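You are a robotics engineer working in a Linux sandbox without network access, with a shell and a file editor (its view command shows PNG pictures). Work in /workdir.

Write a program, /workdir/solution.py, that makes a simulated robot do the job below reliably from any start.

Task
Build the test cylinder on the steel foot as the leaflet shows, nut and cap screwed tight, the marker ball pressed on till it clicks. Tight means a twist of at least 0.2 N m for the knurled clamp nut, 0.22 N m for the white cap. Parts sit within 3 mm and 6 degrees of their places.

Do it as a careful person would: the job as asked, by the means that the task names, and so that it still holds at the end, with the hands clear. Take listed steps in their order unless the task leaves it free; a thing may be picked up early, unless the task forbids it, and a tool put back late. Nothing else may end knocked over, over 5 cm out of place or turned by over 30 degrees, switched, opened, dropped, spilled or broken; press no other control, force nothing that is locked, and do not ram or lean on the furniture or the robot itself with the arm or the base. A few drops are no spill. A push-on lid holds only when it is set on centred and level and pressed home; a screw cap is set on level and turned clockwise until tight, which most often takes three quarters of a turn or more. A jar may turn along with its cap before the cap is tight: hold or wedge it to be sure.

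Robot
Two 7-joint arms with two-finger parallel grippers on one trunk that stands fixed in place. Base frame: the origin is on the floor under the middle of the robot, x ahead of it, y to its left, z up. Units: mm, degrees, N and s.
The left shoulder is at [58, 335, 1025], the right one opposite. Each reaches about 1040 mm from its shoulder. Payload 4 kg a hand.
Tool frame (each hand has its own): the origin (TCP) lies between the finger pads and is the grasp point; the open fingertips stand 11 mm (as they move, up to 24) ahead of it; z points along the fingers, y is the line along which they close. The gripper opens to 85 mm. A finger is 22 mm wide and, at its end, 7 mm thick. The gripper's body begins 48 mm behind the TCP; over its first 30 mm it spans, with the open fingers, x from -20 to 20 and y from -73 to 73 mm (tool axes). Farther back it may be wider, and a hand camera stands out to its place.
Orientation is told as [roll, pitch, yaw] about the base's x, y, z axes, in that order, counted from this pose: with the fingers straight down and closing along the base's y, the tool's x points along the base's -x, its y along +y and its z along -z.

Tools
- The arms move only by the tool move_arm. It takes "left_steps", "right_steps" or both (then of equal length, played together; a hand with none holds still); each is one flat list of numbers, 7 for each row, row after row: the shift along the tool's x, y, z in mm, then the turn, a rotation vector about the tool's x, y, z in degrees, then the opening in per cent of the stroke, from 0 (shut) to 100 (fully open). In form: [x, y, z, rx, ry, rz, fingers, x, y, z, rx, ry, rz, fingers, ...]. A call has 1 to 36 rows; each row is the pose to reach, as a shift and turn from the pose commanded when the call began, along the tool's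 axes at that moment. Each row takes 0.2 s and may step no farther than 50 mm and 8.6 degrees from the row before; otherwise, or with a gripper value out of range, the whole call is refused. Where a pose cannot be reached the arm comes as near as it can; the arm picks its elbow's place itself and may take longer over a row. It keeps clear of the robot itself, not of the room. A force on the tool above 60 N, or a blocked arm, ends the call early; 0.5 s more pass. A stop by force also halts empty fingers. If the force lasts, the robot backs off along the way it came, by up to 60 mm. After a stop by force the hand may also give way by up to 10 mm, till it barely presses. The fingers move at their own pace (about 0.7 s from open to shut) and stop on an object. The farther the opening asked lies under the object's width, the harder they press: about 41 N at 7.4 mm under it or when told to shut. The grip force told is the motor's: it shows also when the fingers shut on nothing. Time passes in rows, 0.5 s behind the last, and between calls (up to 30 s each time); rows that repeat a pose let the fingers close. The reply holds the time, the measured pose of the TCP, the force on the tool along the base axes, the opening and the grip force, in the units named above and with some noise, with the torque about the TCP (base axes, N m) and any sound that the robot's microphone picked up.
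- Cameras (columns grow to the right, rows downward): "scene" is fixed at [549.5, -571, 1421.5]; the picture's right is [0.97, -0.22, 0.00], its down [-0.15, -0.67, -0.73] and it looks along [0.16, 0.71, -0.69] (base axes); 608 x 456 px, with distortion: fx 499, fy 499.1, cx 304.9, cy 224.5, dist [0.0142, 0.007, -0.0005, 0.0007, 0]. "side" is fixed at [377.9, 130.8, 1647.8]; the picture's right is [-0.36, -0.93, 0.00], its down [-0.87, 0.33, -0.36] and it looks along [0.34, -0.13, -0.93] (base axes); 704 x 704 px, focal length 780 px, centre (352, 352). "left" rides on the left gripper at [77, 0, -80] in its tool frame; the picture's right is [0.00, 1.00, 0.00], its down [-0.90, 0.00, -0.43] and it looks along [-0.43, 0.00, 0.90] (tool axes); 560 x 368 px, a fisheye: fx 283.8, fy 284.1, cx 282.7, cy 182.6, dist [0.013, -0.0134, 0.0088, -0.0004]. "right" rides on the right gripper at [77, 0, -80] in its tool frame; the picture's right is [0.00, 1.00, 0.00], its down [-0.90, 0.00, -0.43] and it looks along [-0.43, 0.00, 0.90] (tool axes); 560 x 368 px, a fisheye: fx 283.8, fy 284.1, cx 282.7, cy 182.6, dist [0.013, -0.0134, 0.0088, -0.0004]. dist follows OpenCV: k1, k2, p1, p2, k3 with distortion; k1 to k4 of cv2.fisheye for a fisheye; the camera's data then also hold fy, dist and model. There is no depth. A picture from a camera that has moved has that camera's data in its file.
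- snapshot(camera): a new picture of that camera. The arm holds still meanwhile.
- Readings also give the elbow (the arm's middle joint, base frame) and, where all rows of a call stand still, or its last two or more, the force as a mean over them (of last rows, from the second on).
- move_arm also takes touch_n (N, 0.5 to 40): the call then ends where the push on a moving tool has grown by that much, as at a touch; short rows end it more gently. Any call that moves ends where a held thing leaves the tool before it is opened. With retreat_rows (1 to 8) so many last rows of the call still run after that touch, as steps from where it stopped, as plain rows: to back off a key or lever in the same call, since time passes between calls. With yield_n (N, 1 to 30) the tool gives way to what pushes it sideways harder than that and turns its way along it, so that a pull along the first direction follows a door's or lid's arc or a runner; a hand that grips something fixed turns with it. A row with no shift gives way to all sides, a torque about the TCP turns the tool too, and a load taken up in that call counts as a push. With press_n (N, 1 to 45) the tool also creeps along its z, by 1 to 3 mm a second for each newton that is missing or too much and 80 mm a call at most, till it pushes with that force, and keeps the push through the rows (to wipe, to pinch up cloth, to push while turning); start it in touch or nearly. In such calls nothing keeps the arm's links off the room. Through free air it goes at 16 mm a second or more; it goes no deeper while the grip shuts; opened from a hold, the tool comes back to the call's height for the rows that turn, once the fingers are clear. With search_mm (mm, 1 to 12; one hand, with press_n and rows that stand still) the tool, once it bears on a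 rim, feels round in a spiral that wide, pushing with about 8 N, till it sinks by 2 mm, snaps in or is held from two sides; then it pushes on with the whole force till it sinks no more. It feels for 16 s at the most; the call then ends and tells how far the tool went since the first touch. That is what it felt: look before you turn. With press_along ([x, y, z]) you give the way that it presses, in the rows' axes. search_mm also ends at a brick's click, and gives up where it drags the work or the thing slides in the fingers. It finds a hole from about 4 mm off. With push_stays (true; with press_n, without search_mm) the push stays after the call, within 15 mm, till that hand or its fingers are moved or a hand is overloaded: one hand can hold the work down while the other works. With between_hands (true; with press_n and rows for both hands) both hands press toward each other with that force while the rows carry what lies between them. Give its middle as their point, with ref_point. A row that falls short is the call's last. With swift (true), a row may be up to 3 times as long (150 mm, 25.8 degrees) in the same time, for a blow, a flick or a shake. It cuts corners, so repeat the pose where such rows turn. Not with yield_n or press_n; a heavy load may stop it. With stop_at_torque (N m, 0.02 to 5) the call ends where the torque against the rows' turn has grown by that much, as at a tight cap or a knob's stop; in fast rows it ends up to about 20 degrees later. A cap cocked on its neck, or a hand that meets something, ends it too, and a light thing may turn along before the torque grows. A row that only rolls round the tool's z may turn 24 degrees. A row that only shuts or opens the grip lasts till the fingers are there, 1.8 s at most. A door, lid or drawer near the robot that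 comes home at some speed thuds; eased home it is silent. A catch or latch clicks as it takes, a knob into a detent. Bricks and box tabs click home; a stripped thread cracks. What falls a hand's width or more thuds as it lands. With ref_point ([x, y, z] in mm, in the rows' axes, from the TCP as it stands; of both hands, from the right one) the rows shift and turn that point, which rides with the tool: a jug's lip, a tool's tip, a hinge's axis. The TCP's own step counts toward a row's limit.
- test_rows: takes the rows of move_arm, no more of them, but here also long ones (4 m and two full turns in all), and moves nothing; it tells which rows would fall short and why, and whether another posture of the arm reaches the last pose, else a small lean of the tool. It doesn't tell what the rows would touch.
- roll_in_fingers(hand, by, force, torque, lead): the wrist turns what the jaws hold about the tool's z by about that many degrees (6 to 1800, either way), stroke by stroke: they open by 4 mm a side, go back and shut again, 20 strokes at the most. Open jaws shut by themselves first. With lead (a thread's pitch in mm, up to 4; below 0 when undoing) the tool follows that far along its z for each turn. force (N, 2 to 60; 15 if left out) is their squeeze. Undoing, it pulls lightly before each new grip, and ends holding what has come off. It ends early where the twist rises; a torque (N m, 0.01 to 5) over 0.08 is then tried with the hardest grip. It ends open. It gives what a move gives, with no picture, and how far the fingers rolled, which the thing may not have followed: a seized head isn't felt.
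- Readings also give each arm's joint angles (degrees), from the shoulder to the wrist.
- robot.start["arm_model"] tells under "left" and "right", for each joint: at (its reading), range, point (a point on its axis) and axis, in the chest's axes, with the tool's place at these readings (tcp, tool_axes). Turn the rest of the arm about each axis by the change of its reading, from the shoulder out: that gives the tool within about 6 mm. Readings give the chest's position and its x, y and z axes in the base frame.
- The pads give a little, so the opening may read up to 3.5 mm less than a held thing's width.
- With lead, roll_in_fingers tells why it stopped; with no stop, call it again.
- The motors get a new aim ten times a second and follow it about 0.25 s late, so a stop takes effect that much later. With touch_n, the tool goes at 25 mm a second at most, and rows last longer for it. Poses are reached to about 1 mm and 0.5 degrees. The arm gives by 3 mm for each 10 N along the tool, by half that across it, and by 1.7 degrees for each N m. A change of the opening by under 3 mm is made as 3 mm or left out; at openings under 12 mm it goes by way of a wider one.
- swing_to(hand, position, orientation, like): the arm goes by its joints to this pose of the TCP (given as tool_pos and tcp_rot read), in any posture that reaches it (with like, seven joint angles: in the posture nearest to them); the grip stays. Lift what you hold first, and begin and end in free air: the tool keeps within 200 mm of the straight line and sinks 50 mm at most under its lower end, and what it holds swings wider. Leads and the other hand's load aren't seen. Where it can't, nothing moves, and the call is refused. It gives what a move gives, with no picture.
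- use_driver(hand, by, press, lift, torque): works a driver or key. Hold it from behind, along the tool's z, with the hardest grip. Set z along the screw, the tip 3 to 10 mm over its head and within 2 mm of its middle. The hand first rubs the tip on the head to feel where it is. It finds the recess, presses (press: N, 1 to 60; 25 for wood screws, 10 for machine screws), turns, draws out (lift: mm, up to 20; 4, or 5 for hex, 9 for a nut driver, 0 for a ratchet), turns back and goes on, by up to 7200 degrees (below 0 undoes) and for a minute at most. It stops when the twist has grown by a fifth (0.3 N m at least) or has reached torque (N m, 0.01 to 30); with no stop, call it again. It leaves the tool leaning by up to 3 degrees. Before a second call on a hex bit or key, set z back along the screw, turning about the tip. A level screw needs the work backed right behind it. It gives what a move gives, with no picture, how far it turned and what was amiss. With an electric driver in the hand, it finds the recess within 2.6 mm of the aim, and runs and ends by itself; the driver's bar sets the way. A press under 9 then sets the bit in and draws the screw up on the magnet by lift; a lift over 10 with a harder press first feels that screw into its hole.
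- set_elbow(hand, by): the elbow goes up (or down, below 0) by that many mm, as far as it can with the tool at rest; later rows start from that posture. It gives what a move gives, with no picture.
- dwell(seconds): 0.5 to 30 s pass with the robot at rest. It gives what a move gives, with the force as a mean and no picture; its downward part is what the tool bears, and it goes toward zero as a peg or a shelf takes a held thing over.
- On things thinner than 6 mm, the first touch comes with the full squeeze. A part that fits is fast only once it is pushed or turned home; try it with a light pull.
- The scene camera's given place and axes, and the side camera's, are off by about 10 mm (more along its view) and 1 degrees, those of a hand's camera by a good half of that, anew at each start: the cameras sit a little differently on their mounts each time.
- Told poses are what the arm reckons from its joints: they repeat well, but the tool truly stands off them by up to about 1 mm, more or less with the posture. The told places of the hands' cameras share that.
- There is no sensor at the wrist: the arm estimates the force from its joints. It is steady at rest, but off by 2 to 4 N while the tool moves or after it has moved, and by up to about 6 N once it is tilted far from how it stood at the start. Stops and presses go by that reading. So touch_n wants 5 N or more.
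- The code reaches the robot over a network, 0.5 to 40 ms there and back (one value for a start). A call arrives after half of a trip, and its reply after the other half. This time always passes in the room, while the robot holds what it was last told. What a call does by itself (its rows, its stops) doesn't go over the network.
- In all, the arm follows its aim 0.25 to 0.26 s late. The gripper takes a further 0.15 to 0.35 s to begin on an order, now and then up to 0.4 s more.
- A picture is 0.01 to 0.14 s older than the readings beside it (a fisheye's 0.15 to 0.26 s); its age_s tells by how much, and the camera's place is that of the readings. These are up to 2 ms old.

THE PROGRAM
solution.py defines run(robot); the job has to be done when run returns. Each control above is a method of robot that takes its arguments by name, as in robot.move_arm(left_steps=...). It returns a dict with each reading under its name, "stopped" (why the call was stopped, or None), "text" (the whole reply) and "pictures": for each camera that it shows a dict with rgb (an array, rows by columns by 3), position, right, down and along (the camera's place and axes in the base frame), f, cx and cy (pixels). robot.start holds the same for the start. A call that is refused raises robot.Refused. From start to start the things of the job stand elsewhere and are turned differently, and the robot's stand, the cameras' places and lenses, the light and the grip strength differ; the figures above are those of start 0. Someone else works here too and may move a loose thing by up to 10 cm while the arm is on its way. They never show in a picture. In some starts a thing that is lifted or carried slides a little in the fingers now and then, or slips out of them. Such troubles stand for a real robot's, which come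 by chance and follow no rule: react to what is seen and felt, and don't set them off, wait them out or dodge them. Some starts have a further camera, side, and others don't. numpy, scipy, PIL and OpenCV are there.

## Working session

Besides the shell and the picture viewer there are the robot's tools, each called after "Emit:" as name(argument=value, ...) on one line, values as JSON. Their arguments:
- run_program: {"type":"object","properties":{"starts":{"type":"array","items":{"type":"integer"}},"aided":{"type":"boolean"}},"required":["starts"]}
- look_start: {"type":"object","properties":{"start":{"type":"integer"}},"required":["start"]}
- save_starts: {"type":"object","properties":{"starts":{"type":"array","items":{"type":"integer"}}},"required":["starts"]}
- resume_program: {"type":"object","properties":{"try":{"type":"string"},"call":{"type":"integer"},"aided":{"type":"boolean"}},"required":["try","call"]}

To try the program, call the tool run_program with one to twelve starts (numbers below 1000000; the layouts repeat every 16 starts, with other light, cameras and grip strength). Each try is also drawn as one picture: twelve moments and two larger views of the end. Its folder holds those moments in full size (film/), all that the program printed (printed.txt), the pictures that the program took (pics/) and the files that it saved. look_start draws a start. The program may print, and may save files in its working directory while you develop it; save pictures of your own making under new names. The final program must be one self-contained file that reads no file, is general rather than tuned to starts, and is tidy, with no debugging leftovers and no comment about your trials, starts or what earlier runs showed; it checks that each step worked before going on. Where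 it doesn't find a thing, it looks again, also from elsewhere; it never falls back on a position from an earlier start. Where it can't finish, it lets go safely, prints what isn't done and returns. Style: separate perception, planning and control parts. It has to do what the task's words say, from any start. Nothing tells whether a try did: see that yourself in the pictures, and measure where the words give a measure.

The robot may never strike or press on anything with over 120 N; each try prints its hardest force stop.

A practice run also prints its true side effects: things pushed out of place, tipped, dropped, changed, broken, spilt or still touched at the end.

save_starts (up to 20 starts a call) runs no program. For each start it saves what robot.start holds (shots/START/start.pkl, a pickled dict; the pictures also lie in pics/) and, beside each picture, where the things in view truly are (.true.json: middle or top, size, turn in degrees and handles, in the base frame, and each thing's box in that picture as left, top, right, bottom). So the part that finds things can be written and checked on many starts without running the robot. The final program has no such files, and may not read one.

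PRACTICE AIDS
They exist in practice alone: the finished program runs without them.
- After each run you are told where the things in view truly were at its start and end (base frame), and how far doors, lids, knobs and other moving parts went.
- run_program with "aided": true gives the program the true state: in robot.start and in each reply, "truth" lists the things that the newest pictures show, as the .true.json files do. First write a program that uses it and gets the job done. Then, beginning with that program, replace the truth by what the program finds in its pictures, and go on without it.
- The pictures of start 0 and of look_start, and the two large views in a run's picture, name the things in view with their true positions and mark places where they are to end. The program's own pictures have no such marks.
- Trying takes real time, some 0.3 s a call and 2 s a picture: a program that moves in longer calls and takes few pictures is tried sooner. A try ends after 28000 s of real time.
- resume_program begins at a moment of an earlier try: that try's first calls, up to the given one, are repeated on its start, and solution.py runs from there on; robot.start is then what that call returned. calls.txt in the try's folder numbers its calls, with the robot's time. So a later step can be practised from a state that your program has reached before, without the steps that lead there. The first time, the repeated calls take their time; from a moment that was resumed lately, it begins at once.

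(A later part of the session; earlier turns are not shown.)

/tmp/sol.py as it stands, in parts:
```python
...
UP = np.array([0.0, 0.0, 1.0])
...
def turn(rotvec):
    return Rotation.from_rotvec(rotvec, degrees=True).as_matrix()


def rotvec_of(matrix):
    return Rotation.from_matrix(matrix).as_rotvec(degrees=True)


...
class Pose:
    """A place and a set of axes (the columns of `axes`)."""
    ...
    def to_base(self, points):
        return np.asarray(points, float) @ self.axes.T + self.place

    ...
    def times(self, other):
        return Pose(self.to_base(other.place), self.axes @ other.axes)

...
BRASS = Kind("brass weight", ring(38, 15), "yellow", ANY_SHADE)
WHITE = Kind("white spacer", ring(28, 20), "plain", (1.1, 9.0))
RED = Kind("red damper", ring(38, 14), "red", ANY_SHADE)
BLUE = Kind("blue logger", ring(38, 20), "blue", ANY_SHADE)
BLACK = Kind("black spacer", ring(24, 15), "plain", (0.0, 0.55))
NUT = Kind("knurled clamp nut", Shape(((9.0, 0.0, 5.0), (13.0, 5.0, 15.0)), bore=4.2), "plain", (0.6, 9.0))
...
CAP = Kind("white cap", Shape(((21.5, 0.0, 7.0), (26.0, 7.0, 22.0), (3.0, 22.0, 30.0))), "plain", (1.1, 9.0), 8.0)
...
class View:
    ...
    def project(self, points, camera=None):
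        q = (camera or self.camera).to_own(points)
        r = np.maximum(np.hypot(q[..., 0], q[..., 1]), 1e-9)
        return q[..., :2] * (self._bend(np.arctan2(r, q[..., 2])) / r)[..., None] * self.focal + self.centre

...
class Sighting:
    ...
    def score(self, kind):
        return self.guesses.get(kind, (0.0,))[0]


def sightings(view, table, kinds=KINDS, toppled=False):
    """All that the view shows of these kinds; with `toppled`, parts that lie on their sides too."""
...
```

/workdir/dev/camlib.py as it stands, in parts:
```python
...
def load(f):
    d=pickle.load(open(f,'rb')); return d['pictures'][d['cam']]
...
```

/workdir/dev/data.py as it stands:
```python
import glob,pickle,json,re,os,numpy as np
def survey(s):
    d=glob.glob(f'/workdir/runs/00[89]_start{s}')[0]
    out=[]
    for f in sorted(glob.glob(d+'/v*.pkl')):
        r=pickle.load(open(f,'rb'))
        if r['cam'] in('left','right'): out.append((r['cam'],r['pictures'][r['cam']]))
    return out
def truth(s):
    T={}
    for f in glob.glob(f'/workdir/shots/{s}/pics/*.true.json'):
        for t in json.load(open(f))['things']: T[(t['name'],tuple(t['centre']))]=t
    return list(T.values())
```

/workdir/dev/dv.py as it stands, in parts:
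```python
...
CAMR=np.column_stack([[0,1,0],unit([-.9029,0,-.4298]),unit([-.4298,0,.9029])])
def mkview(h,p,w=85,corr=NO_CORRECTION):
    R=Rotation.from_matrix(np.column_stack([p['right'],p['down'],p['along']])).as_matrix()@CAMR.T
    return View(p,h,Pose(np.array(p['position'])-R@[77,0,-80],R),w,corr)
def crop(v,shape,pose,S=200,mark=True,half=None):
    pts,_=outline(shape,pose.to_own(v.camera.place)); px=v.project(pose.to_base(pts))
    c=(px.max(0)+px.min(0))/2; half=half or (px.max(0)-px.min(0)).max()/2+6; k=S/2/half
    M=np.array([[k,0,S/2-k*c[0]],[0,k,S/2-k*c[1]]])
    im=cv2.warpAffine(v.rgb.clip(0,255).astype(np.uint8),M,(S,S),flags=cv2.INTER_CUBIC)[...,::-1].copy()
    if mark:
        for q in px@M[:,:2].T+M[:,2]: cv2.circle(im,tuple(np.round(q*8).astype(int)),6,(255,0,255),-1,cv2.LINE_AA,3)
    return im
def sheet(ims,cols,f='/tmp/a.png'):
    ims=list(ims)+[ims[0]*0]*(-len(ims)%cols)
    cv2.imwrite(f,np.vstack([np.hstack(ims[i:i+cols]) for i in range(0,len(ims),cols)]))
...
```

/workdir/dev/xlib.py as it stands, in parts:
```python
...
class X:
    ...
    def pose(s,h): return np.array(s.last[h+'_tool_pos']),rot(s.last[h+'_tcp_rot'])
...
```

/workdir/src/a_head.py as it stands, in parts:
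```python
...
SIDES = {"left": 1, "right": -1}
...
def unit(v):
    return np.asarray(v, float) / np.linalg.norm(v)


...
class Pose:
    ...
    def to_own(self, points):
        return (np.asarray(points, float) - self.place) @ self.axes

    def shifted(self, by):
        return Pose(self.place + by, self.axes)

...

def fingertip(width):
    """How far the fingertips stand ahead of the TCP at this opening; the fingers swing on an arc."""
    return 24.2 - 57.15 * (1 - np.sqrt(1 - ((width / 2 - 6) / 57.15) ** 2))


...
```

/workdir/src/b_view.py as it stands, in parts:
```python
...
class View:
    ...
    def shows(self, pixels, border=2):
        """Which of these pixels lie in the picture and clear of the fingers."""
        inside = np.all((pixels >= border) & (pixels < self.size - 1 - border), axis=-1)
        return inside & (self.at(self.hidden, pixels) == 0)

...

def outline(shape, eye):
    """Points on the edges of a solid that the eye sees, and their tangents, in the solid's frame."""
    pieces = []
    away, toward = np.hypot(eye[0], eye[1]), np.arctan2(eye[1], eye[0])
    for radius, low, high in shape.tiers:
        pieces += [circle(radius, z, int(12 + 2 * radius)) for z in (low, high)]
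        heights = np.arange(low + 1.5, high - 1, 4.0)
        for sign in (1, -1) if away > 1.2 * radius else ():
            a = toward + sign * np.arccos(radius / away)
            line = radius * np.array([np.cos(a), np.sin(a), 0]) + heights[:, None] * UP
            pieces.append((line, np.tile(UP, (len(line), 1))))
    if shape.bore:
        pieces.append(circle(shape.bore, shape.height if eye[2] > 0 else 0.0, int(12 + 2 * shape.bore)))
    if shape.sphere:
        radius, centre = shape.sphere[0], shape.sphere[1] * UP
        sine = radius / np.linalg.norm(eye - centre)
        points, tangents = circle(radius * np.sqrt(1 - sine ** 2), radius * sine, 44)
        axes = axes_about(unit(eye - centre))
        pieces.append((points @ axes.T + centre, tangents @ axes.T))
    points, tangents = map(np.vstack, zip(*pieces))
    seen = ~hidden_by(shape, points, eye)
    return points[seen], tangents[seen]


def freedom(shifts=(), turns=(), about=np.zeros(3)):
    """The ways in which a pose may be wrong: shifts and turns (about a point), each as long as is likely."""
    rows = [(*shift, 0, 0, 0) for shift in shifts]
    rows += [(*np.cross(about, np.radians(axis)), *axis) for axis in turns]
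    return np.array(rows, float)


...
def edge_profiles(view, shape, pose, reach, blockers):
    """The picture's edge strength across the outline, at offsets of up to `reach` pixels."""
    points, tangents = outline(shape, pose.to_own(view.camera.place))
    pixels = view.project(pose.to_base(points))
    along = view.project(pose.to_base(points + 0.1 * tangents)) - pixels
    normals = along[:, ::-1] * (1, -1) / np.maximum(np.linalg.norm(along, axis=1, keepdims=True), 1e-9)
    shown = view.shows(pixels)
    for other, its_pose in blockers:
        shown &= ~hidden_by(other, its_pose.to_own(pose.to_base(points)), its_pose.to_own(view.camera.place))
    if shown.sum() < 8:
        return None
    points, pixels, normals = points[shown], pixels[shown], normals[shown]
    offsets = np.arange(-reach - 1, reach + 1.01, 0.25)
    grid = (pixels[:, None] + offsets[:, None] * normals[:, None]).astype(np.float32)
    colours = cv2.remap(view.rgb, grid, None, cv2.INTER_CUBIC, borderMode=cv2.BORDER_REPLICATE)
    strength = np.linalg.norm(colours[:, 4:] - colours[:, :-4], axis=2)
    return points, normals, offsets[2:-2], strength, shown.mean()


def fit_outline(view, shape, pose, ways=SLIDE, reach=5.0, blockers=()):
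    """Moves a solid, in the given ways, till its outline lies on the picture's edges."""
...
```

View /tmp/a.png

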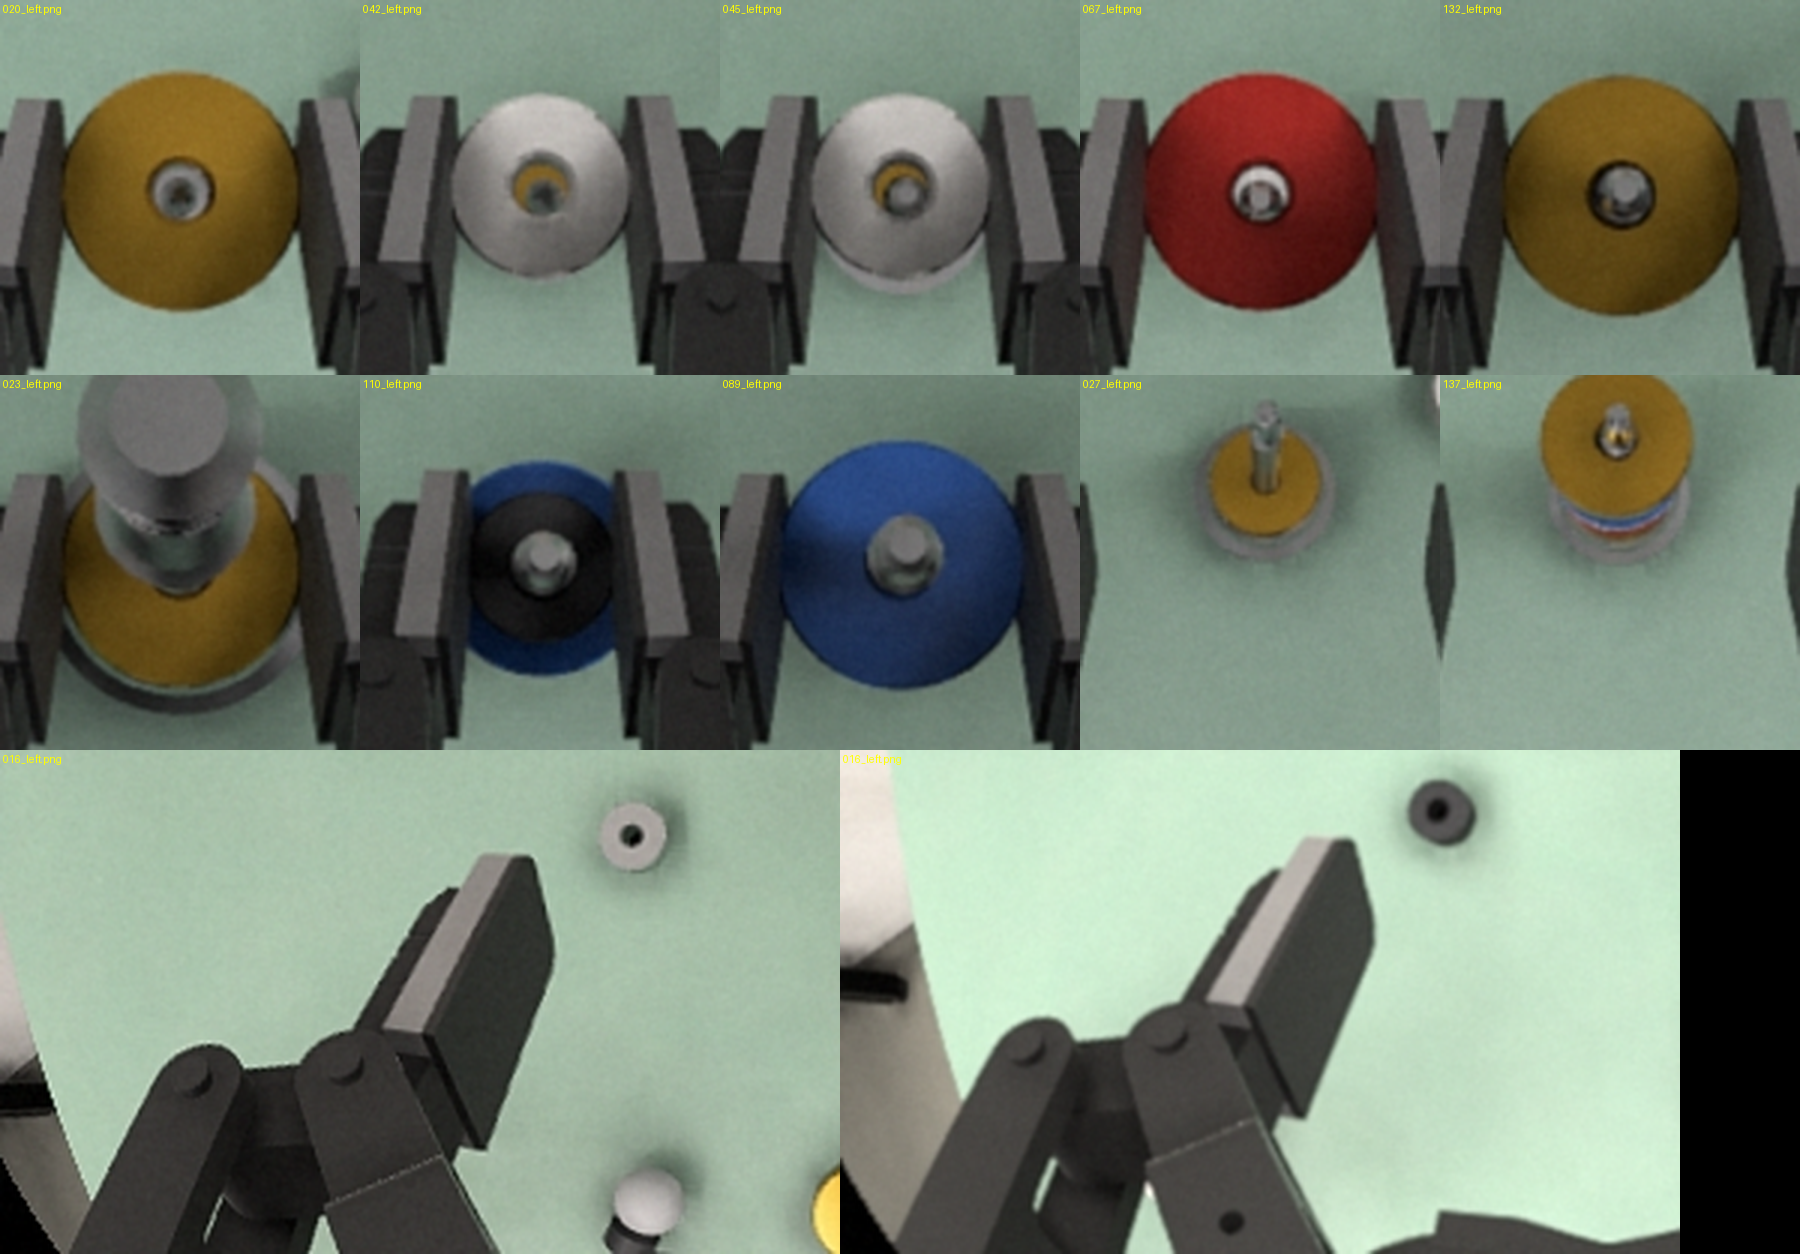

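```bash
cd /workdir/src; python3 - <<'E'
s=open('b_view.py').read()
s=s.replace('''def outline(shape, eye):
    """Points on the edges of a solid that the eye sees, and their tangents, in the solid's frame."""
''','''def pad_edges(width):
    """The edges of the finger pads that the hand's camera sees, in the tool frame."""
    tip, inner, outer = fingertip(width), width / 2, width / 2 + PAD_THICKNESS
    points, tangents = [], []
    for s in (1, -1):
        corners = np.array([(-11, inner, tip - PAD_LENGTH), (-11, inner, tip), (11, inner, tip),
                            (11, inner, tip - PAD_LENGTH), (11, outer, tip - PAD_LENGTH), (11, outer, tip),
                            (11, inner, tip)]) * (1, s, 1)
        for a, b in zip(corners, corners[1:]):
            points += [a + (b - a) * t for t in np.linspace(0.25, 0.75, 12)]
            tangents += [unit(b - a)] * 12
    return np.array(points), np.array(tangents)


def outline(shape, eye):
    """Points on the edges of a solid that the eye sees, and their tangents, in the solid's frame."""
    if not isinstance(shape, Shape):
        return shape            # edges that are given as they are
''')
s=s.replace("    shown = view.shows(pixels)\n","    shown = view.shows(pixels) | (not isinstance(shape, Shape))\n")
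open('b_view.py','w').write(s)
s=open('a_head.py').read()
s=s.replace('def fingertip(width):','PAD_THICKNESS, PAD_LENGTH = 6.5, 37.5\n\n\ndef fingertip(width):')
open('a_head.py','w').write(s)
E
cat > /tmp/t5.py <<'E'
import sys; sys.path.insert(0,'/workdir/dev')
from dv import *
import time
def padfit(v,z0=None):
    E=pad_edges(85.2); ways=freedom(10*np.eye(3))
    fs=[fit_outline(v,E,v.tool.shifted(d*v.camera.axes[:,2]),ways,30) for d in range(-18,19,6)]
    f=max(fs,key=lambda f:f.support); return fit_outline(v,E,f.pose,ways,3)
ims=[];M=[];OUT={}
for s in range(16):
    V=[mkview(h,p) for h,p in survey(s)[:10]]
    for h in SIDES:
        t=time.time(); F=[(v,padfit(v)) for v in V if v.side==h]
        D=np.array([v.camera.axes.T@(v.tool.place-f.pose.place) for v,f in F]); M.append(np.median(D,0)); OUT[s,h]=M[-1]
        print(s,h,M[-1],np.abs(D-M[-1]).max(0),np.array([f.support for v,f in F]),'%.2f'%(time.time()-t))
        if s<4:
            v,f=F[-1]; ims.append(crop(v,pad_edges(85.2),f.pose,1000,half=160)[250:750])
print(np.mean(M,0),np.std(M,0)); sheet(ims[:6],2); pickle.dump(OUT,open('/tmp/pad.pkl','wb'))
E
python3 /tmp/t5.py
```

```text
0 left [ 0.34 -8.31 -8.22] [0.04 3.61 7.49] [0.51 0.65 0.66 0.59 0.56] 0.67
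0 right [-2.89 -2.87  2.08] [0.1  0.05 0.08] [0.69 0.65 0.67 0.66 0.67] 0.62
1 left [ 2.43 -1.02  0.06] [0.04 0.06 0.09] [0.63 0.57 0.57 0.59 0.6 ] 0.68
1 right [-2.23  4.28 -5.14] [0.73 1.85 3.28] [0.63 0.43 0.58 0.47 0.44] 0.61
2 left [-0.15  5.13 -4.63] [0.02 0.02 0.04] [0.62 0.58 0.57 0.58 0.59] 0.60
2 right [-2.74  2.6   5.45] [0.06 0.35 0.5 ] [0.59 0.58 0.51 0.55 0.56] 0.56
3 left [1.96 4.97 9.77] [0.12 1.7  3.56] [0.54 0.56 0.52 0.59 0.64] 0.59
3 right [-0.4   2.41  5.74] [0.04 0.13 0.28] [0.64 0.64 0.62 0.66 0.62] 0.57
4 left [-7.07 -1.27 12.06] [ 0.92  2.78 10.5 ] [0.57 0.34 0.55 0.49 0.49] 0.61
4 right [-2.45 -6.93 18.37] [0.6  0.45 0.82] [0.4  0.38 0.4  0.4  0.33] 0.53
5 left [ 2.88  1.57 -1.16] [0.06 0.03 0.04] [0.72 0.65 0.67 0.66 0.7 ] 0.63
5 right [ 9.62 -8.79  7.17] [0.13 3.22 6.54] [0.58 0.44 0.63 0.56 0.53] 0.66
6 left [-4.3   3.02  5.68] [0.01 0.02 0.02] [0.69 0.65 0.68 0.7  0.73] 0.64
6 right [-1.37 -1.78  6.78] [0.02 0.19 0.46] [0.51 0.47 0.45 0.53 0.53] 0.59
7 left [-4.24  0.51  7.15] [0.78 1.95 1.16] [0.66 0.58 0.69 0.66 0.66] 0.59
7 right [-0.8   3.02  0.4 ] [0.03 0.14 0.22] [0.56 0.51 0.51 0.44 0.44] 0.62
8 left [ 7.13  1.74 -4.11] [ 4.61  1.4  14.16] [0.64 0.56 0.43 0.66 0.67] 0.69
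8 right [-3.52 -5.19 -6.36] [0.03 0.01 0.05] [0.69 0.72 0.69 0.67 0.72] 0.68
9 left [-3.29 -0.26  5.48] [0.05 1.57 3.22] [0.56 0.49 0.68 0.6  0.6 ] 0.68
9 right [-2.53  1.3   0.87] [0.02 0.   0.03] [0.74 0.69 0.65 0.71 0.69] 0.78
10 left [-4.86 -2.32  7.39] [0.02 0.04 0.11] [0.49 0.53 0.49 0.54 0.58] 0.77
10 right [-0.37  2.99 -5.12] [0.06 1.57 3.28] [0.59 0.57 0.53 0.67 0.66] 0.68
11 left [ 1.83 -1.58  0.37] [0.03 0.21 0.43] [0.51 0.44 0.47 0.48 0.54] 0.64
11 right [-1.64  2.13 -1.02] [0.01 0.02 0.03] [0.61 0.59 0.58 0.6  0.61] 0.68
12 left [-2.98  1.24 -6.12] [0.03 0.01 0.02] [0.76 0.67 0.68 0.68 0.68] 0.78
12 right [-2.02 -1.43 12.66] [0.01 0.06 0.11] [0.53 0.54 0.49 0.6  0.65] 0.75
13 left [1.2  2.99 5.44] [0.09 1.46 3.  ] [0.53 0.51 0.69 0.53 0.53] 0.81
13 right [ -1.3    0.56 -12.12] [0.06 0.06 0.09] [0.67 0.66 0.65 0.65 0.66] 0.70
14 left [ 6.89  0.34 -5.17] [0.04 0.02 0.03] [0.74 0.69 0.65 0.66 0.72] 0.72
14 right [-4.86 -3.88  7.39] [0.77 1.33 0.77] [0.58 0.54 0.49 0.58 0.57] 0.73
15 left [-2.2   2.38  6.03] [0.08 0.03 0.05] [0.68 0.64 0.74 0.66 0.73] 0.79
15 right [ 1.2  -4.91 -5.98] [0.07 0.35 0.86] [0.56 0.47 0.48 0.54 0.51] 0.67
[-0.71 -0.23  1.91] [3.6  3.62 6.9 ]
```

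View /tmp/a.png

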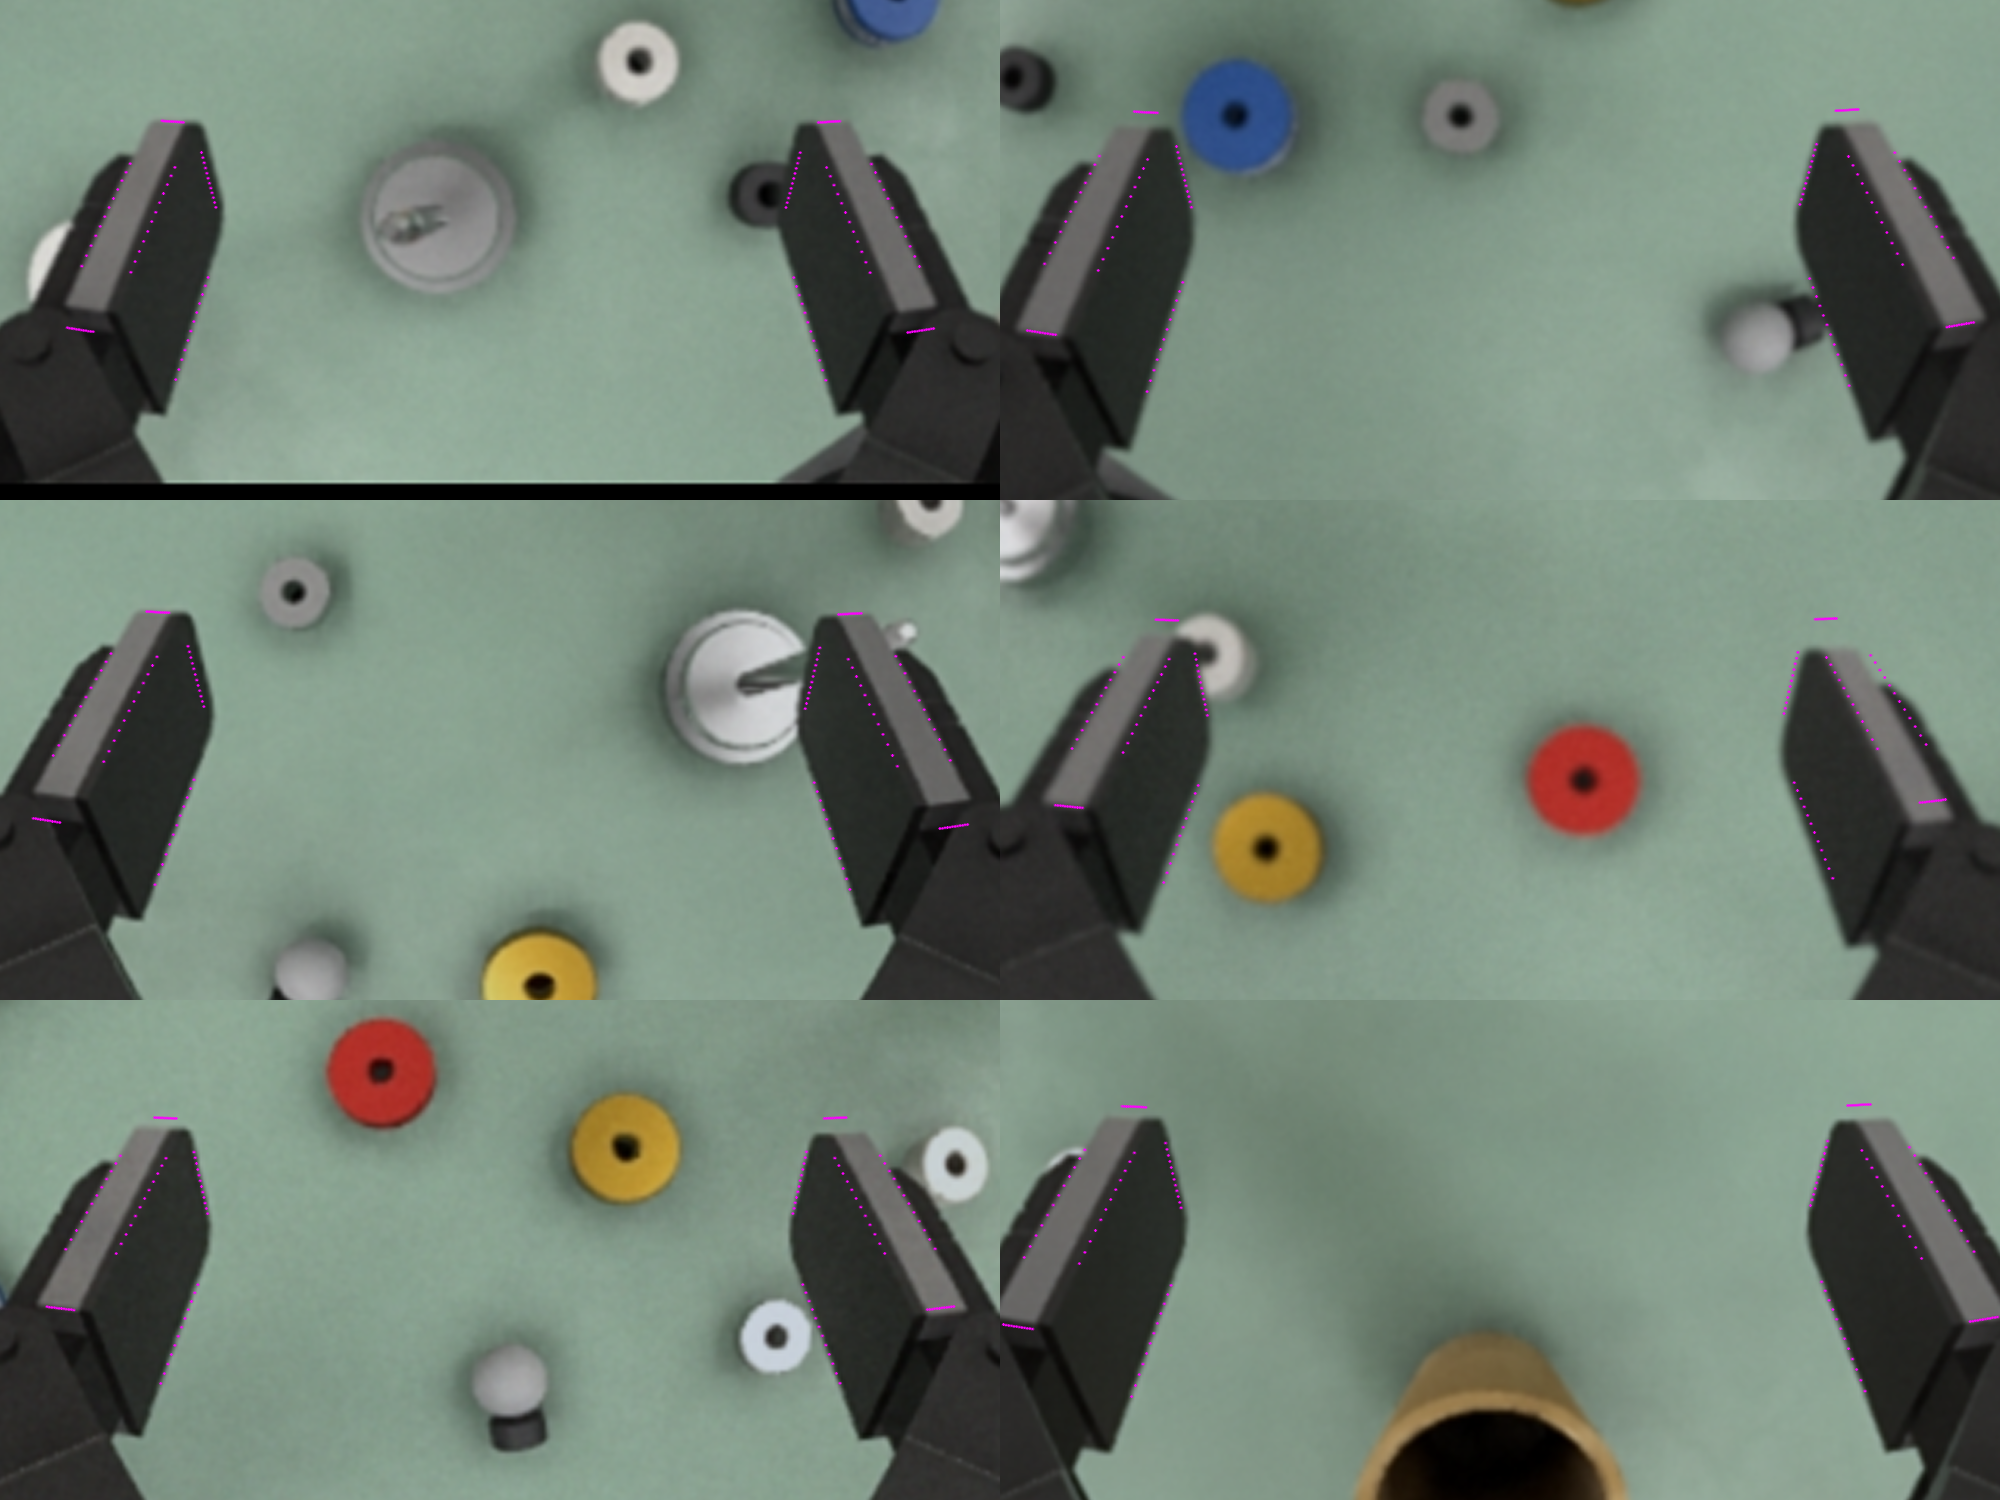

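```bash
cat > /tmp/t6.py <<'E'
import sys; sys.path.insert(0,'/workdir/dev')
from dv import *
CAL=pickle.load(open('/tmp/cal.pkl','rb')); TC={}
for s in range(16):
    T=truth(s); cor,table=CAL[s]
    for h in SIDES:
        V=[mkview(g,p,corr=cor[h]) for g,p in survey(s) if g==h]; rec=[]
        for v in V:
            for x in sightings(v,table,(BRASS,WHITE,RED,BLUE,BLACK,NUT,CAP)):
                kd=max(x.guesses,key=x.score); 
                if x.score(kd)<.5: continue
                H=max(t[2] for t in kd.shape.tiers if t[0]>5); p=x.guesses[kd][1].to_base(H*UP)
                t=[t for t in T if t['name']==kd.name and np.linalg.norm(p[:2]-t['centre'][:2])<10]
                if t: rec.append((V.index(v),np.array([*t[0]['centre'][:2],740+H]),v.project(p)))
        def res(x):
            c=Pose(x[:3],turn(x[3:6])); d=x[6:].reshape(-1,3)
            return np.concatenate([(V[i].project(P,V[i].told.times(c).shifted(d[0]+d[i+1]))-u)/.4 for i,P,u in rec]+[d[0]/.6,d[1:].ravel()/.3])
        r=least_squares(res,np.zeros(9+3*len(V)),loss='soft_l1'); x=r.x; TC[s,h]=Pose(x[:3],turn(x[3:6]))
        print(s,h,len(rec),x[:3],x[3:6],'arm',x[6:9],'rms %.2f'%(.4*np.sqrt(np.mean(r.fun[:2*len(rec)]**2))),'| self',cor[h].place-x[:3],rotvec_of(cor[h].axes)-x[3:6])
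pickle.dump(TC,open('/tmp/tc.pkl','wb'))
E
python3 /tmp/t6.py
cat > /tmp/t7.py <<'E'
import sys; sys.path.insert(0,'/workdir/dev')
from dv import *
TC=pickle.load(open('/tmp/tc.pkl','rb')); A=[];B=[]
for (s,h),c in TC.items():
    v=[mkview(g,p,corr=c) for g,p in survey(s) if g==h][4]
    Y,Z=np.meshgrid(np.arange(30,60,.05),np.arange(16,-32,-.05))
    for sg in (1,-1):
        uv=v.project(v.tool.to_base(np.stack([Y*0+11,sg*Y,Z],-1))).astype(np.float32); A.append(cv2.remap(v.rgb,uv,None,cv2.INTER_LINEAR))
        uv=v.project(v.tool.to_base(np.stack([Y-45,Y*0+sg*42.6,Z],-1))).astype(np.float32); B.append(cv2.remap(v.rgb,uv,None,cv2.INTER_LINEAR))
im=np.hstack([np.median(A,0),np.median(B,0)]).astype(np.uint8)[...,::-1].copy()
for z in range(-30,16,5): cv2.line(im,(0,(16-z)*20),(1200,(16-z)*20),(255,0,255)); cv2.putText(im,str(z),(0,(16-z)*20),0,.5,(0,255,255))
for x in range(0,1200,100): cv2.line(im,(x,0),(x,960),(255,0,255)); cv2.putText(im,str(30+x//20 if x<600 else x//20-45),(x,12),0,.5,(0,255,255))
cv2.imwrite('/tmp/a.png',im)
E
python3 /tmp/t7.py
```

```text
0 left 29 [ 0.82 -7.62 -9.06] [-0.12  0.16 -0.11] arm [ 0.85 -0.66  0.46] rms 0.16 | self [ 0.02 -0.26  1.11] [-0.12 -0.02  0.14]
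0 right 30 [-3.51 -3.11  1.3 ] [-0.4   0.36  0.03] arm [0.04 1.48 0.77] rms 0.26 | self [0.95 2.08 2.09] [ 0.27 -0.08  0.23]
1 left 27 [ 2.81  0.9  -3.6 ] [ 0.14  0.02 -0.19] arm [-0.03  0.09  0.5 ] rms 0.27 | self [-0.3  -1.06  0.27] [-0.08  0.01 -0.04]
1 right 16 [-1.23  3.53 -8.41] [-0.2  -0.83 -1.17] arm [ 0.13 -0.98  0.32] rms 0.22 | self [0.75 0.05 0.59] [ 0.11 -0.13 -0.04]
2 left 30 [-0.37  3.49 -4.84] [-0.98  0.37 -0.63] arm [-0.43 -0.55  0.31] rms 0.25 | self [-0.18  0.34 -0.25] [-0.01  0.04 -0.07]
2 right 16 [-1.09  1.92  3.01] [-0.53 -0.44 -0.3 ] arm [ 0.54  0.08 -0.16] rms 0.26 | self [-1.33  0.58 -0.92] [ 0.05  0.11 -0.12]
3 left 34 [2.22 6.27 6.6 ] [-0.12 -0.45 -0.27] arm [ 0.04 -0.1   0.32] rms 0.40 | self [0.85 0.21 0.66] [ 0.1  -0.16  0.12]
3 right 18 [0.47 2.68 5.78] [-0.29 -0.48 -0.25] arm [-0.68 -1.29  0.61] rms 0.30 | self [-0.27 -0.64  1.44] [-0.06  0.04  0.08]
4 left 24 [-6.94 -0.61  8.49] [-0.29  0.12 -0.43] arm [ 0.77 -0.66  0.27] rms 0.28 | self [-0.67 -1.06  0.36] [-0.13  0.08  0.09]
4 right 25 [ 0.01 -2.98 21.42] [ 0.26 -0.22 -0.35] arm [-0.37  1.63  0.64] rms 0.31 | self [ 0.08 -0.38  0.22] [-0.02  0.02 -0.03]
5 left 28 [ 4.29  2.04 -1.78] [ 0.12 -0.12  0.34] arm [-0.14  0.17 -0.05] rms 0.22 | self [-0.32 -0.36  0.12] [-0.02  0.02 -0.13]
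5 right 21 [ 9.45 -7.58  4.82] [0.07 0.36 0.18] arm [ 0.3  -0.88  0.15] rms 0.22 | self [ 0.26 -0.23 -0.  ] [-0.02 -0.02  0.05]
6 left 31 [-3.63  3.74  5.02] [ 0.08 -0.25 -0.21] arm [-0.3   0.14  0.  ] rms 0.25 | self [-0.26 -0.32 -0.37] [-0.04  0.04  0.11]
6 right 23 [-0.34 -0.74  2.78] [-0.16  0.16  0.5 ] arm [0.12 1.09 0.17] rms 0.16 | self [-0.56 -0.17  0.29] [-0.03  0.07 -0.13]
7 left 28 [-4.13  0.79  5.95] [ 0.08  0.09 -0.29] arm [ 0.52 -0.62 -0.17] rms 0.32 | self [ 0.06 -1.07 -0.93] [-0.1  -0.03  0.02]
7 right 23 [ 1.4   3.15 -2.51] [-0.61 -0.28  0.48] arm [0.21 1.31 1.06] rms 0.23 | self [0.11 0.9  1.64] [0.17 0.   0.17]
8 left 32 [ 7.47  0.68 -7.84] [-0.67 -0.06 -0.29] arm [ 1.55 -0.01  0.69] rms 0.21 | self [ 0.59  0.59 -0.43] [ 0.1  -0.07  0.16]
8 right 24 [-2.71 -4.69 -8.02] [ 0.45 -0.03 -0.21] arm [-0.41 -0.27  0.35] rms 0.20 | self [ 0.18 -0.17  1.  ] [ 0.   -0.03  0.01]
9 left 26 [-3.17  2.27  1.94] [0.47 0.09 0.07] arm [-0.34  0.84  0.07] rms 0.22 | self [0.28 0.48 0.08] [ 0.15 -0.04  0.06]
9 right 27 [-1.61  2.54  0.08] [ 0.57 -0.1   0.07] arm [-0.51 -0.34  1.12] rms 0.24 | self [ 0.29 -0.21  1.33] [-0.04 -0.03  0.11]
10 left 33 [-4.78 -0.19  2.92] [ 0.35 -0.18 -0.37] arm [ 0.3  -0.71 -0.78] rms 0.24 | self [ 0.63  0.1  -0.  ] [ 0.01 -0.1   0.08]
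10 right 18 [ 0.32  5.58 -8.68] [ 0.26 -0.07  0.2 ] arm [0.48 0.85 0.3 ] rms 0.18 | self [0.37 0.32 0.03] [-0.01 -0.04 -0.1 ]
11 left 21 [ 2.95 -0.41 -3.35] [-0.03  0.04  0.44] arm [-0.82  0.68 -0.34] rms 0.27 | self [ 0.3  -1.39  0.16] [-0.09 -0.08 -0.14]
11 right 25 [ 0.92  2.07 -0.45] [-0.02 -0.91 -0.09] arm [ 0.65 -0.36  1.05] rms 0.22 | self [ 0.01 -0.85 -0.1 ] [-0.11 -0.01  0.09]
12 left 31 [-4.07 -1.74 -6.57] [-0.38  0.24  0.12] arm [0.39 0.32 0.29] rms 0.37 | self [1.32 2.02 0.56] [ 0.41 -0.21  0.07]
12 right 22 [-2.1  -0.02  8.72] [0.08 0.27 0.04] arm [-0.13 -0.2   0.52] rms 0.27 | self [-0.36  0.38  0.91] [ 0.08  0.05 -0.11]
13 left 33 [1.59 4.36 2.17] [-0.03  0.12  0.25] arm [-0.51  0.19  0.45] rms 0.29 | self [ 0.13 -1.28 -0.22] [-0.16 -0.04 -0.14]
13 right 15 [ -1.14   1.55 -11.64] [ 0.06 -0.07 -0.17] arm [ 1.6  -0.51  1.64] rms 0.25 | self [-0.01 -1.56  0.82] [-0.25 -0.01 -0.07]
14 left 36 [ 6.73  1.09 -6.39] [ 0.45  0.08 -0.07] arm [-0.09 -0.17  0.03] rms 0.22 | self [ 0.12 -0.11 -0.36] [-0.04 -0.    0.03]
14 right 17 [-3.81 -4.4   5.85] [-0.15  0.3   0.72] arm [ 1.23 -1.35  0.25] rms 0.13 | self [-0.58  0.49 -0.25] [ 0.06  0.06 -0.11]
15 left 33 [-2.46  3.23  5.42] [ 0.25  0.04 -0.32] arm [ 0.35 -0.63  0.43] rms 0.26 | self [-0.24 -0.82 -0.05] [-0.09  0.03  0.05]
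15 right 19 [ 2.1  -3.23 -8.68] [0.12 0.42 0.46] arm [1.16 0.74 2.71] rms 0.14 | self [0.04 0.77 0.11] [ 0.1  -0.01 -0.03]
```

View /tmp/a.png

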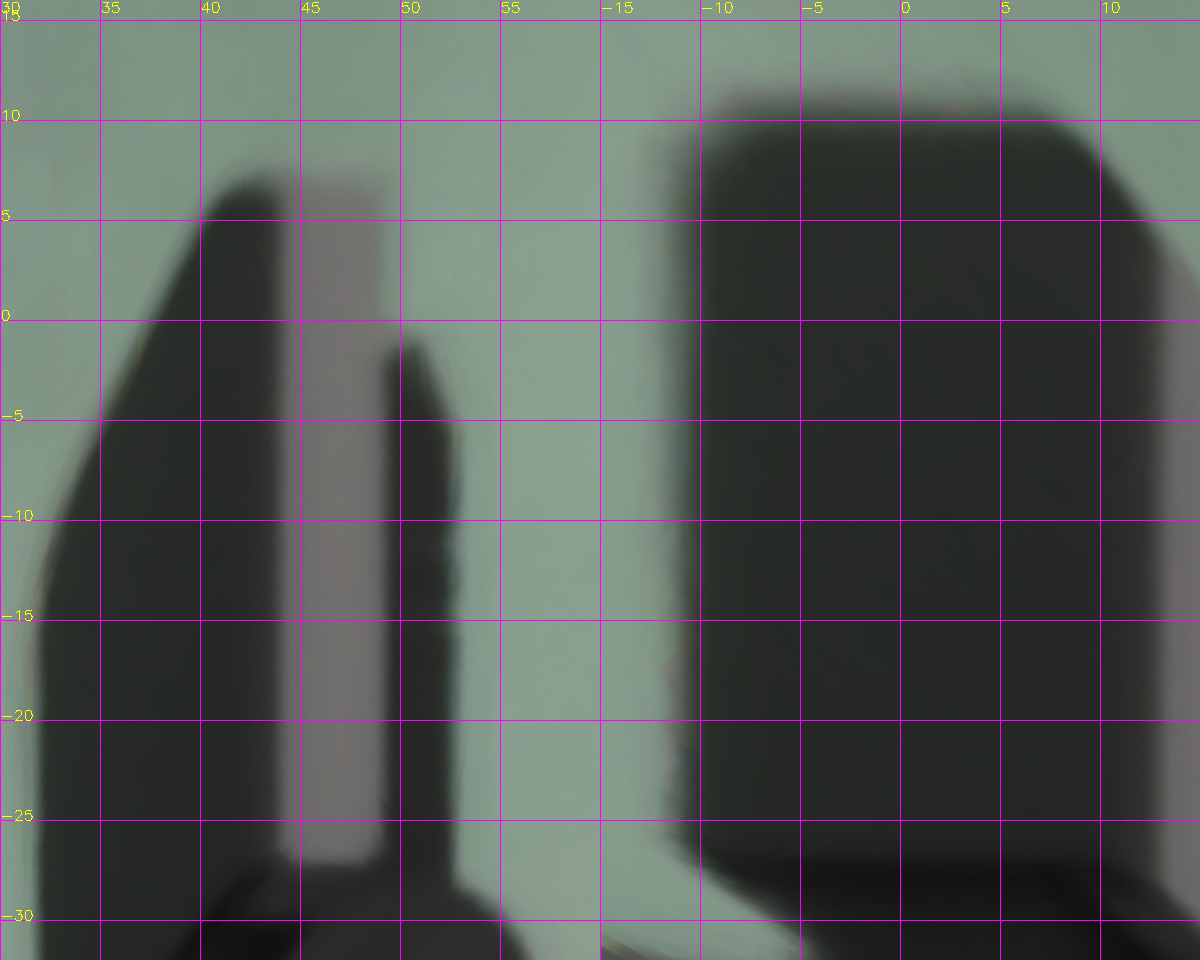

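```bash
cd /workdir/src; python3 - <<'E'
s=open('b_view.py').read()
a=s.index('def pad_edges'); b=s.index('def outline(')
s=s[:a]+'''def pad_edges():
    """The edges of the fully open finger pads that the hand's camera sees, in the tool frame."""
    edges = [((-11.0, 42.6, -22), (-11.0, 42.6, 4)), ((-6, 42.6, 10.4), (6, 42.6, 10.4)),
             ((11, 44.0, -24), (11, 44.0, 4)), ((11, 49.2, -24), (11, 49.2, -4)),
             ((11, 45, -27.2), (11, 48, -27.2)), ((11, 43.5, 6.8), (11, 48, 6.8))]
    edges = np.concatenate([edges, np.multiply(edges, (1, -1, 1))])
    return (np.vstack([np.linspace(a, b, 12) for a, b in edges]),
            np.repeat([unit(b - a) for a, b in edges], 12, axis=0))


'''+s[b:]
open('b_view.py','w').write(s)
s=open('a_head.py').read()
s=s.replace('PAD_THICKNESS, PAD_LENGTH = 6.5, 37.5\n\n\n','')
open('a_head.py','w').write(s)
E
cat > /tmp/t5.py <<'E'
import sys; sys.path.insert(0,'/workdir/dev')
from dv import *
import time
TC=pickle.load(open('/tmp/tc.pkl','rb'))
def padfit(v,z0=None):
    E=pad_edges(); ways=freedom(10*np.eye(3),np.eye(3))
    fs=[fit_outline(v,E,v.tool.shifted(d*v.camera.axes[:,2]),ways,36) for d in range(-24,25,6)]
    f=max(fs,key=lambda f:f.support); return fit_outline(v,E,f.pose,ways,3)
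M=[];RES=[];RR=[]
for s in range(16):
    V=[mkview(h,p) for h,p in survey(s)[:10]]
    for h in SIDES:
        t=time.time(); F=[(v,padfit(v)) for v in V if v.side==h][::2]
        D=np.array([v.told.to_own(f.pose.to_base([0,0,-8])) for v,f in F]); m=np.median(D,0)
        v,f=F[-1]; tr=v.told.times(TC[s,h]).to_own(v.tool.to_base([0,0,-8])); M.append(m-tr)
        RR.append(rotvec_of((v.told.axes.T@f.pose.axes)@(v.told.times(TC[s,h]).axes.T@v.tool.axes).T))
        print(s,h,M[-1],np.abs(D-m).max(0),RR[-1],np.array([f.support for v,f in F]),'%.2f'%(time.time()-t))
        pts,n,off,st,_=edge_profiles(v,pad_edges(),f.pose,2,()); RES.append(np.median(off[st.argmax(1)].reshape(12,12),1))
print(np.mean(M,0),np.std(M,0),np.mean(RR,0),np.std(RR,0)); print(np.mean(RES,0),np.std(RES,0))
E
python3 /tmp/t5.py
```

```text
0 left [ 0.97  0.5  -0.14] [0.03 0.05 0.04] [ 0.33 -0.1   0.01] [0.97 1.   0.99] 1.13
0 right [ 0.05  0.09 -0.32] [0.06 0.02 0.03] [ 0.14  0.12 -0.01] [1.   1.   0.99] 1.08
1 left [ 0.68 -0.03  0.02] [0.07 0.02 0.03] [ 0.12 -0.06 -0.01] [1.   0.99 1.  ] 1.09
1 right [ 0.6  -1.21 -1.18] [0.08 0.09 0.17] [-0.76  0.03 -0.03] [1.   1.   0.94] 0.97
2 left [ 1.04 -0.17 -0.18] [0.06 0.04 0.05] [-0.28  0.21 -0.15] [1. 1. 1.] 1.04
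2 right [ 1.18 -0.29 -1.79] [0.09 0.06 0.09] [-0.21 -0.06 -0.03] [0.99 0.98 1.  ] 0.96
3 left [-0.25 -0.28  0.59] [0.1  0.02 0.06] [-0.18 -0.03 -0.01] [0.97 1.   1.  ] 1.04
3 right [0.19 0.46 0.43] [0.01 0.06 0.05] [ 0.02 -0.07 -0.1 ] [1. 1. 1.] 1.13
4 left [ 0.79 -0.62 -0.61] [0.02 0.03 0.04] [-0.07 -0.08 -0.12] [1.   1.   0.94] 1.08
4 right [-0.98 -0.63 -2.67] [1.57 0.92 2.93] [ 0.41 -0.07  0.06] [0.58 0.58 1.  ] 1.03
5 left [ 0.87 -0.04 -0.05] [0.11 0.05 0.04] [-0.1  -0.08 -0.01] [1. 1. 1.] 1.05
5 right [ 0.16 -0.27  0.23] [0.12 0.03 0.2 ] [ 0.6   0.16 -0.18] [0.74 1.   0.98] 1.11
6 left [0.38 0.35 0.05] [0.04 0.03 0.02] [ 0.03 -0.11 -0.05] [1.   1.   0.99] 1.09
6 right [ 0.85 -0.17 -1.  ] [1.62 0.98 3.11] [-0.05 -0.31  0.17] [0.76 0.51 0.85] 1.08
7 left [ 0.56 -0.11 -0.57] [0.01 0.03 0.01] [ 0.02 -0.02 -0.05] [1.   0.99 0.99] 1.13
7 right [ 1.26 -0.41  0.27] [0.05 0.04 0.07] [-0.24 -0.19  0.04] [1. 1. 1.] 1.11
8 left [ 0.44 -0.05 -0.59] [0.07 0.06 0.12] [-0.42  0.02 -0.05] [1. 1. 1.] 1.03
8 right [ 0.97 -0.57 -0.8 ] [0.04 0.03 0.05] [ 0.3  -0.   -0.05] [1. 1. 1.] 1.06
9 left [ 0.27 -0.01  0.54] [0.02 1.05 2.28] [ 0.3  -0.1   0.12] [1.   1.   0.61] 1.00
9 right [0.64 0.15 0.09] [0.04 0.02 0.02] [ 0.11 -0.08  0.01] [1.   0.99 0.97] 1.03
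10 left [ 0.22  0.46 -2.22] [0.29 0.59 1.4 ] [0.91 0.11 0.85] [0.6  1.   0.76] 1.20
10 right [0.44 0.36 0.36] [0.09 0.03 0.08] [-0.05 -0.17  0.02] [1. 1. 1.] 1.21
11 left [ 0.85  1.04 -3.26] [0.15 1.45 2.99] [-0.02 -0.11  0.24] [0.58 1.   0.53] 1.10
11 right [ 0.94 -0.13  0.96] [0.01 0.04 0.04] [-0.15 -0.39  0.12] [1.   1.   0.99] 1.12
12 left [-0.69 -2.47 -0.23] [0.03 0.02 0.06] [-0.69  0.01  0.05] [1. 1. 1.] 1.15
12 right [ 0.34 -1.39  1.81] [0.02 2.34 4.94] [ 0.28 -0.12 -0.11] [0.53 0.56 0.56] 1.02
13 left [ 0.36 -0.22  0.35] [0.01 0.04 0.07] [-0.1   0.03  0.05] [1.   0.94 1.  ] 1.00
13 right [0.14 0.66 1.28] [0.05 0.04 0.07] [ 0.05  0.05 -0.03] [1.   0.99 1.  ] 0.96
14 left [ 0.09 -0.24 -0.37] [0.02 0.06 0.05] [-0.01 -0.03 -0.05] [0.99 0.99 0.99] 1.00
14 right [ 0.84 -0.84 -0.15] [0.08 0.01 0.06] [ 0.06 -0.27  0.1 ] [1. 1. 1.] 1.03
15 left [0.08 0.19 0.1 ] [0.09 0.02 0.03] [ 0.06  0.09 -0.04] [1. 1. 1.] 1.09
15 right [ 1.2  -0.29  1.03] [0.01 0.04 0.01] [ 0.17 -0.12 -0.  ] [1. 1. 1.] 1.02
[ 0.48 -0.19 -0.25] [0.51 0.64 1.07] [ 0.02 -0.05  0.02] [0.32 0.13 0.17]
[-0.06  0.12 -0.05  0.11  0.04  0.2   0.06 -0.01  0.05 -0.2  -0.15  0.11] [0.12 0.88 0.16 0.12 0.33 0.57 0.14 0.78 0.14 0.09 0.53 0.54]
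```

```bash
cat > /tmp/t8.py <<'E'
import sys; sys.path.insert(0,'/workdir/dev')
from dv import *
for h in SIDES:
    O=[];A=[]
    for s in range(16):
        d=pickle.load(open(f'/workdir/shots/{s}/start.pkl','rb')); p=d['pictures'][h]
        R=Rotation.from_euler('xyz',d[h+'_tcp_rot'],degrees=True).as_matrix()@np.diag([-1,1,-1])
        O.append(R.T@(np.array(p['position'])-d[h+'_tool_pos'])); A.append(rotvec_of(R.T@np.column_stack([p['right'],p['down'],p['along']])@CAMR.T))
    print(h,np.mean(O,0),np.std(O,0),np.mean(A,0),np.std(A,0))
E
python3 /tmp/t8.py
```

```text
left [ 76.83   0.01 -79.91] [0.44 0.53 0.15] [-0.01 -0.03  0.03] [0.06 0.07 0.04]
right [ 77.03   0.01 -79.19] [0.57 0.62 0.17] [-0.   -0.03  0.01] [0.07 0.05 0.04]
```

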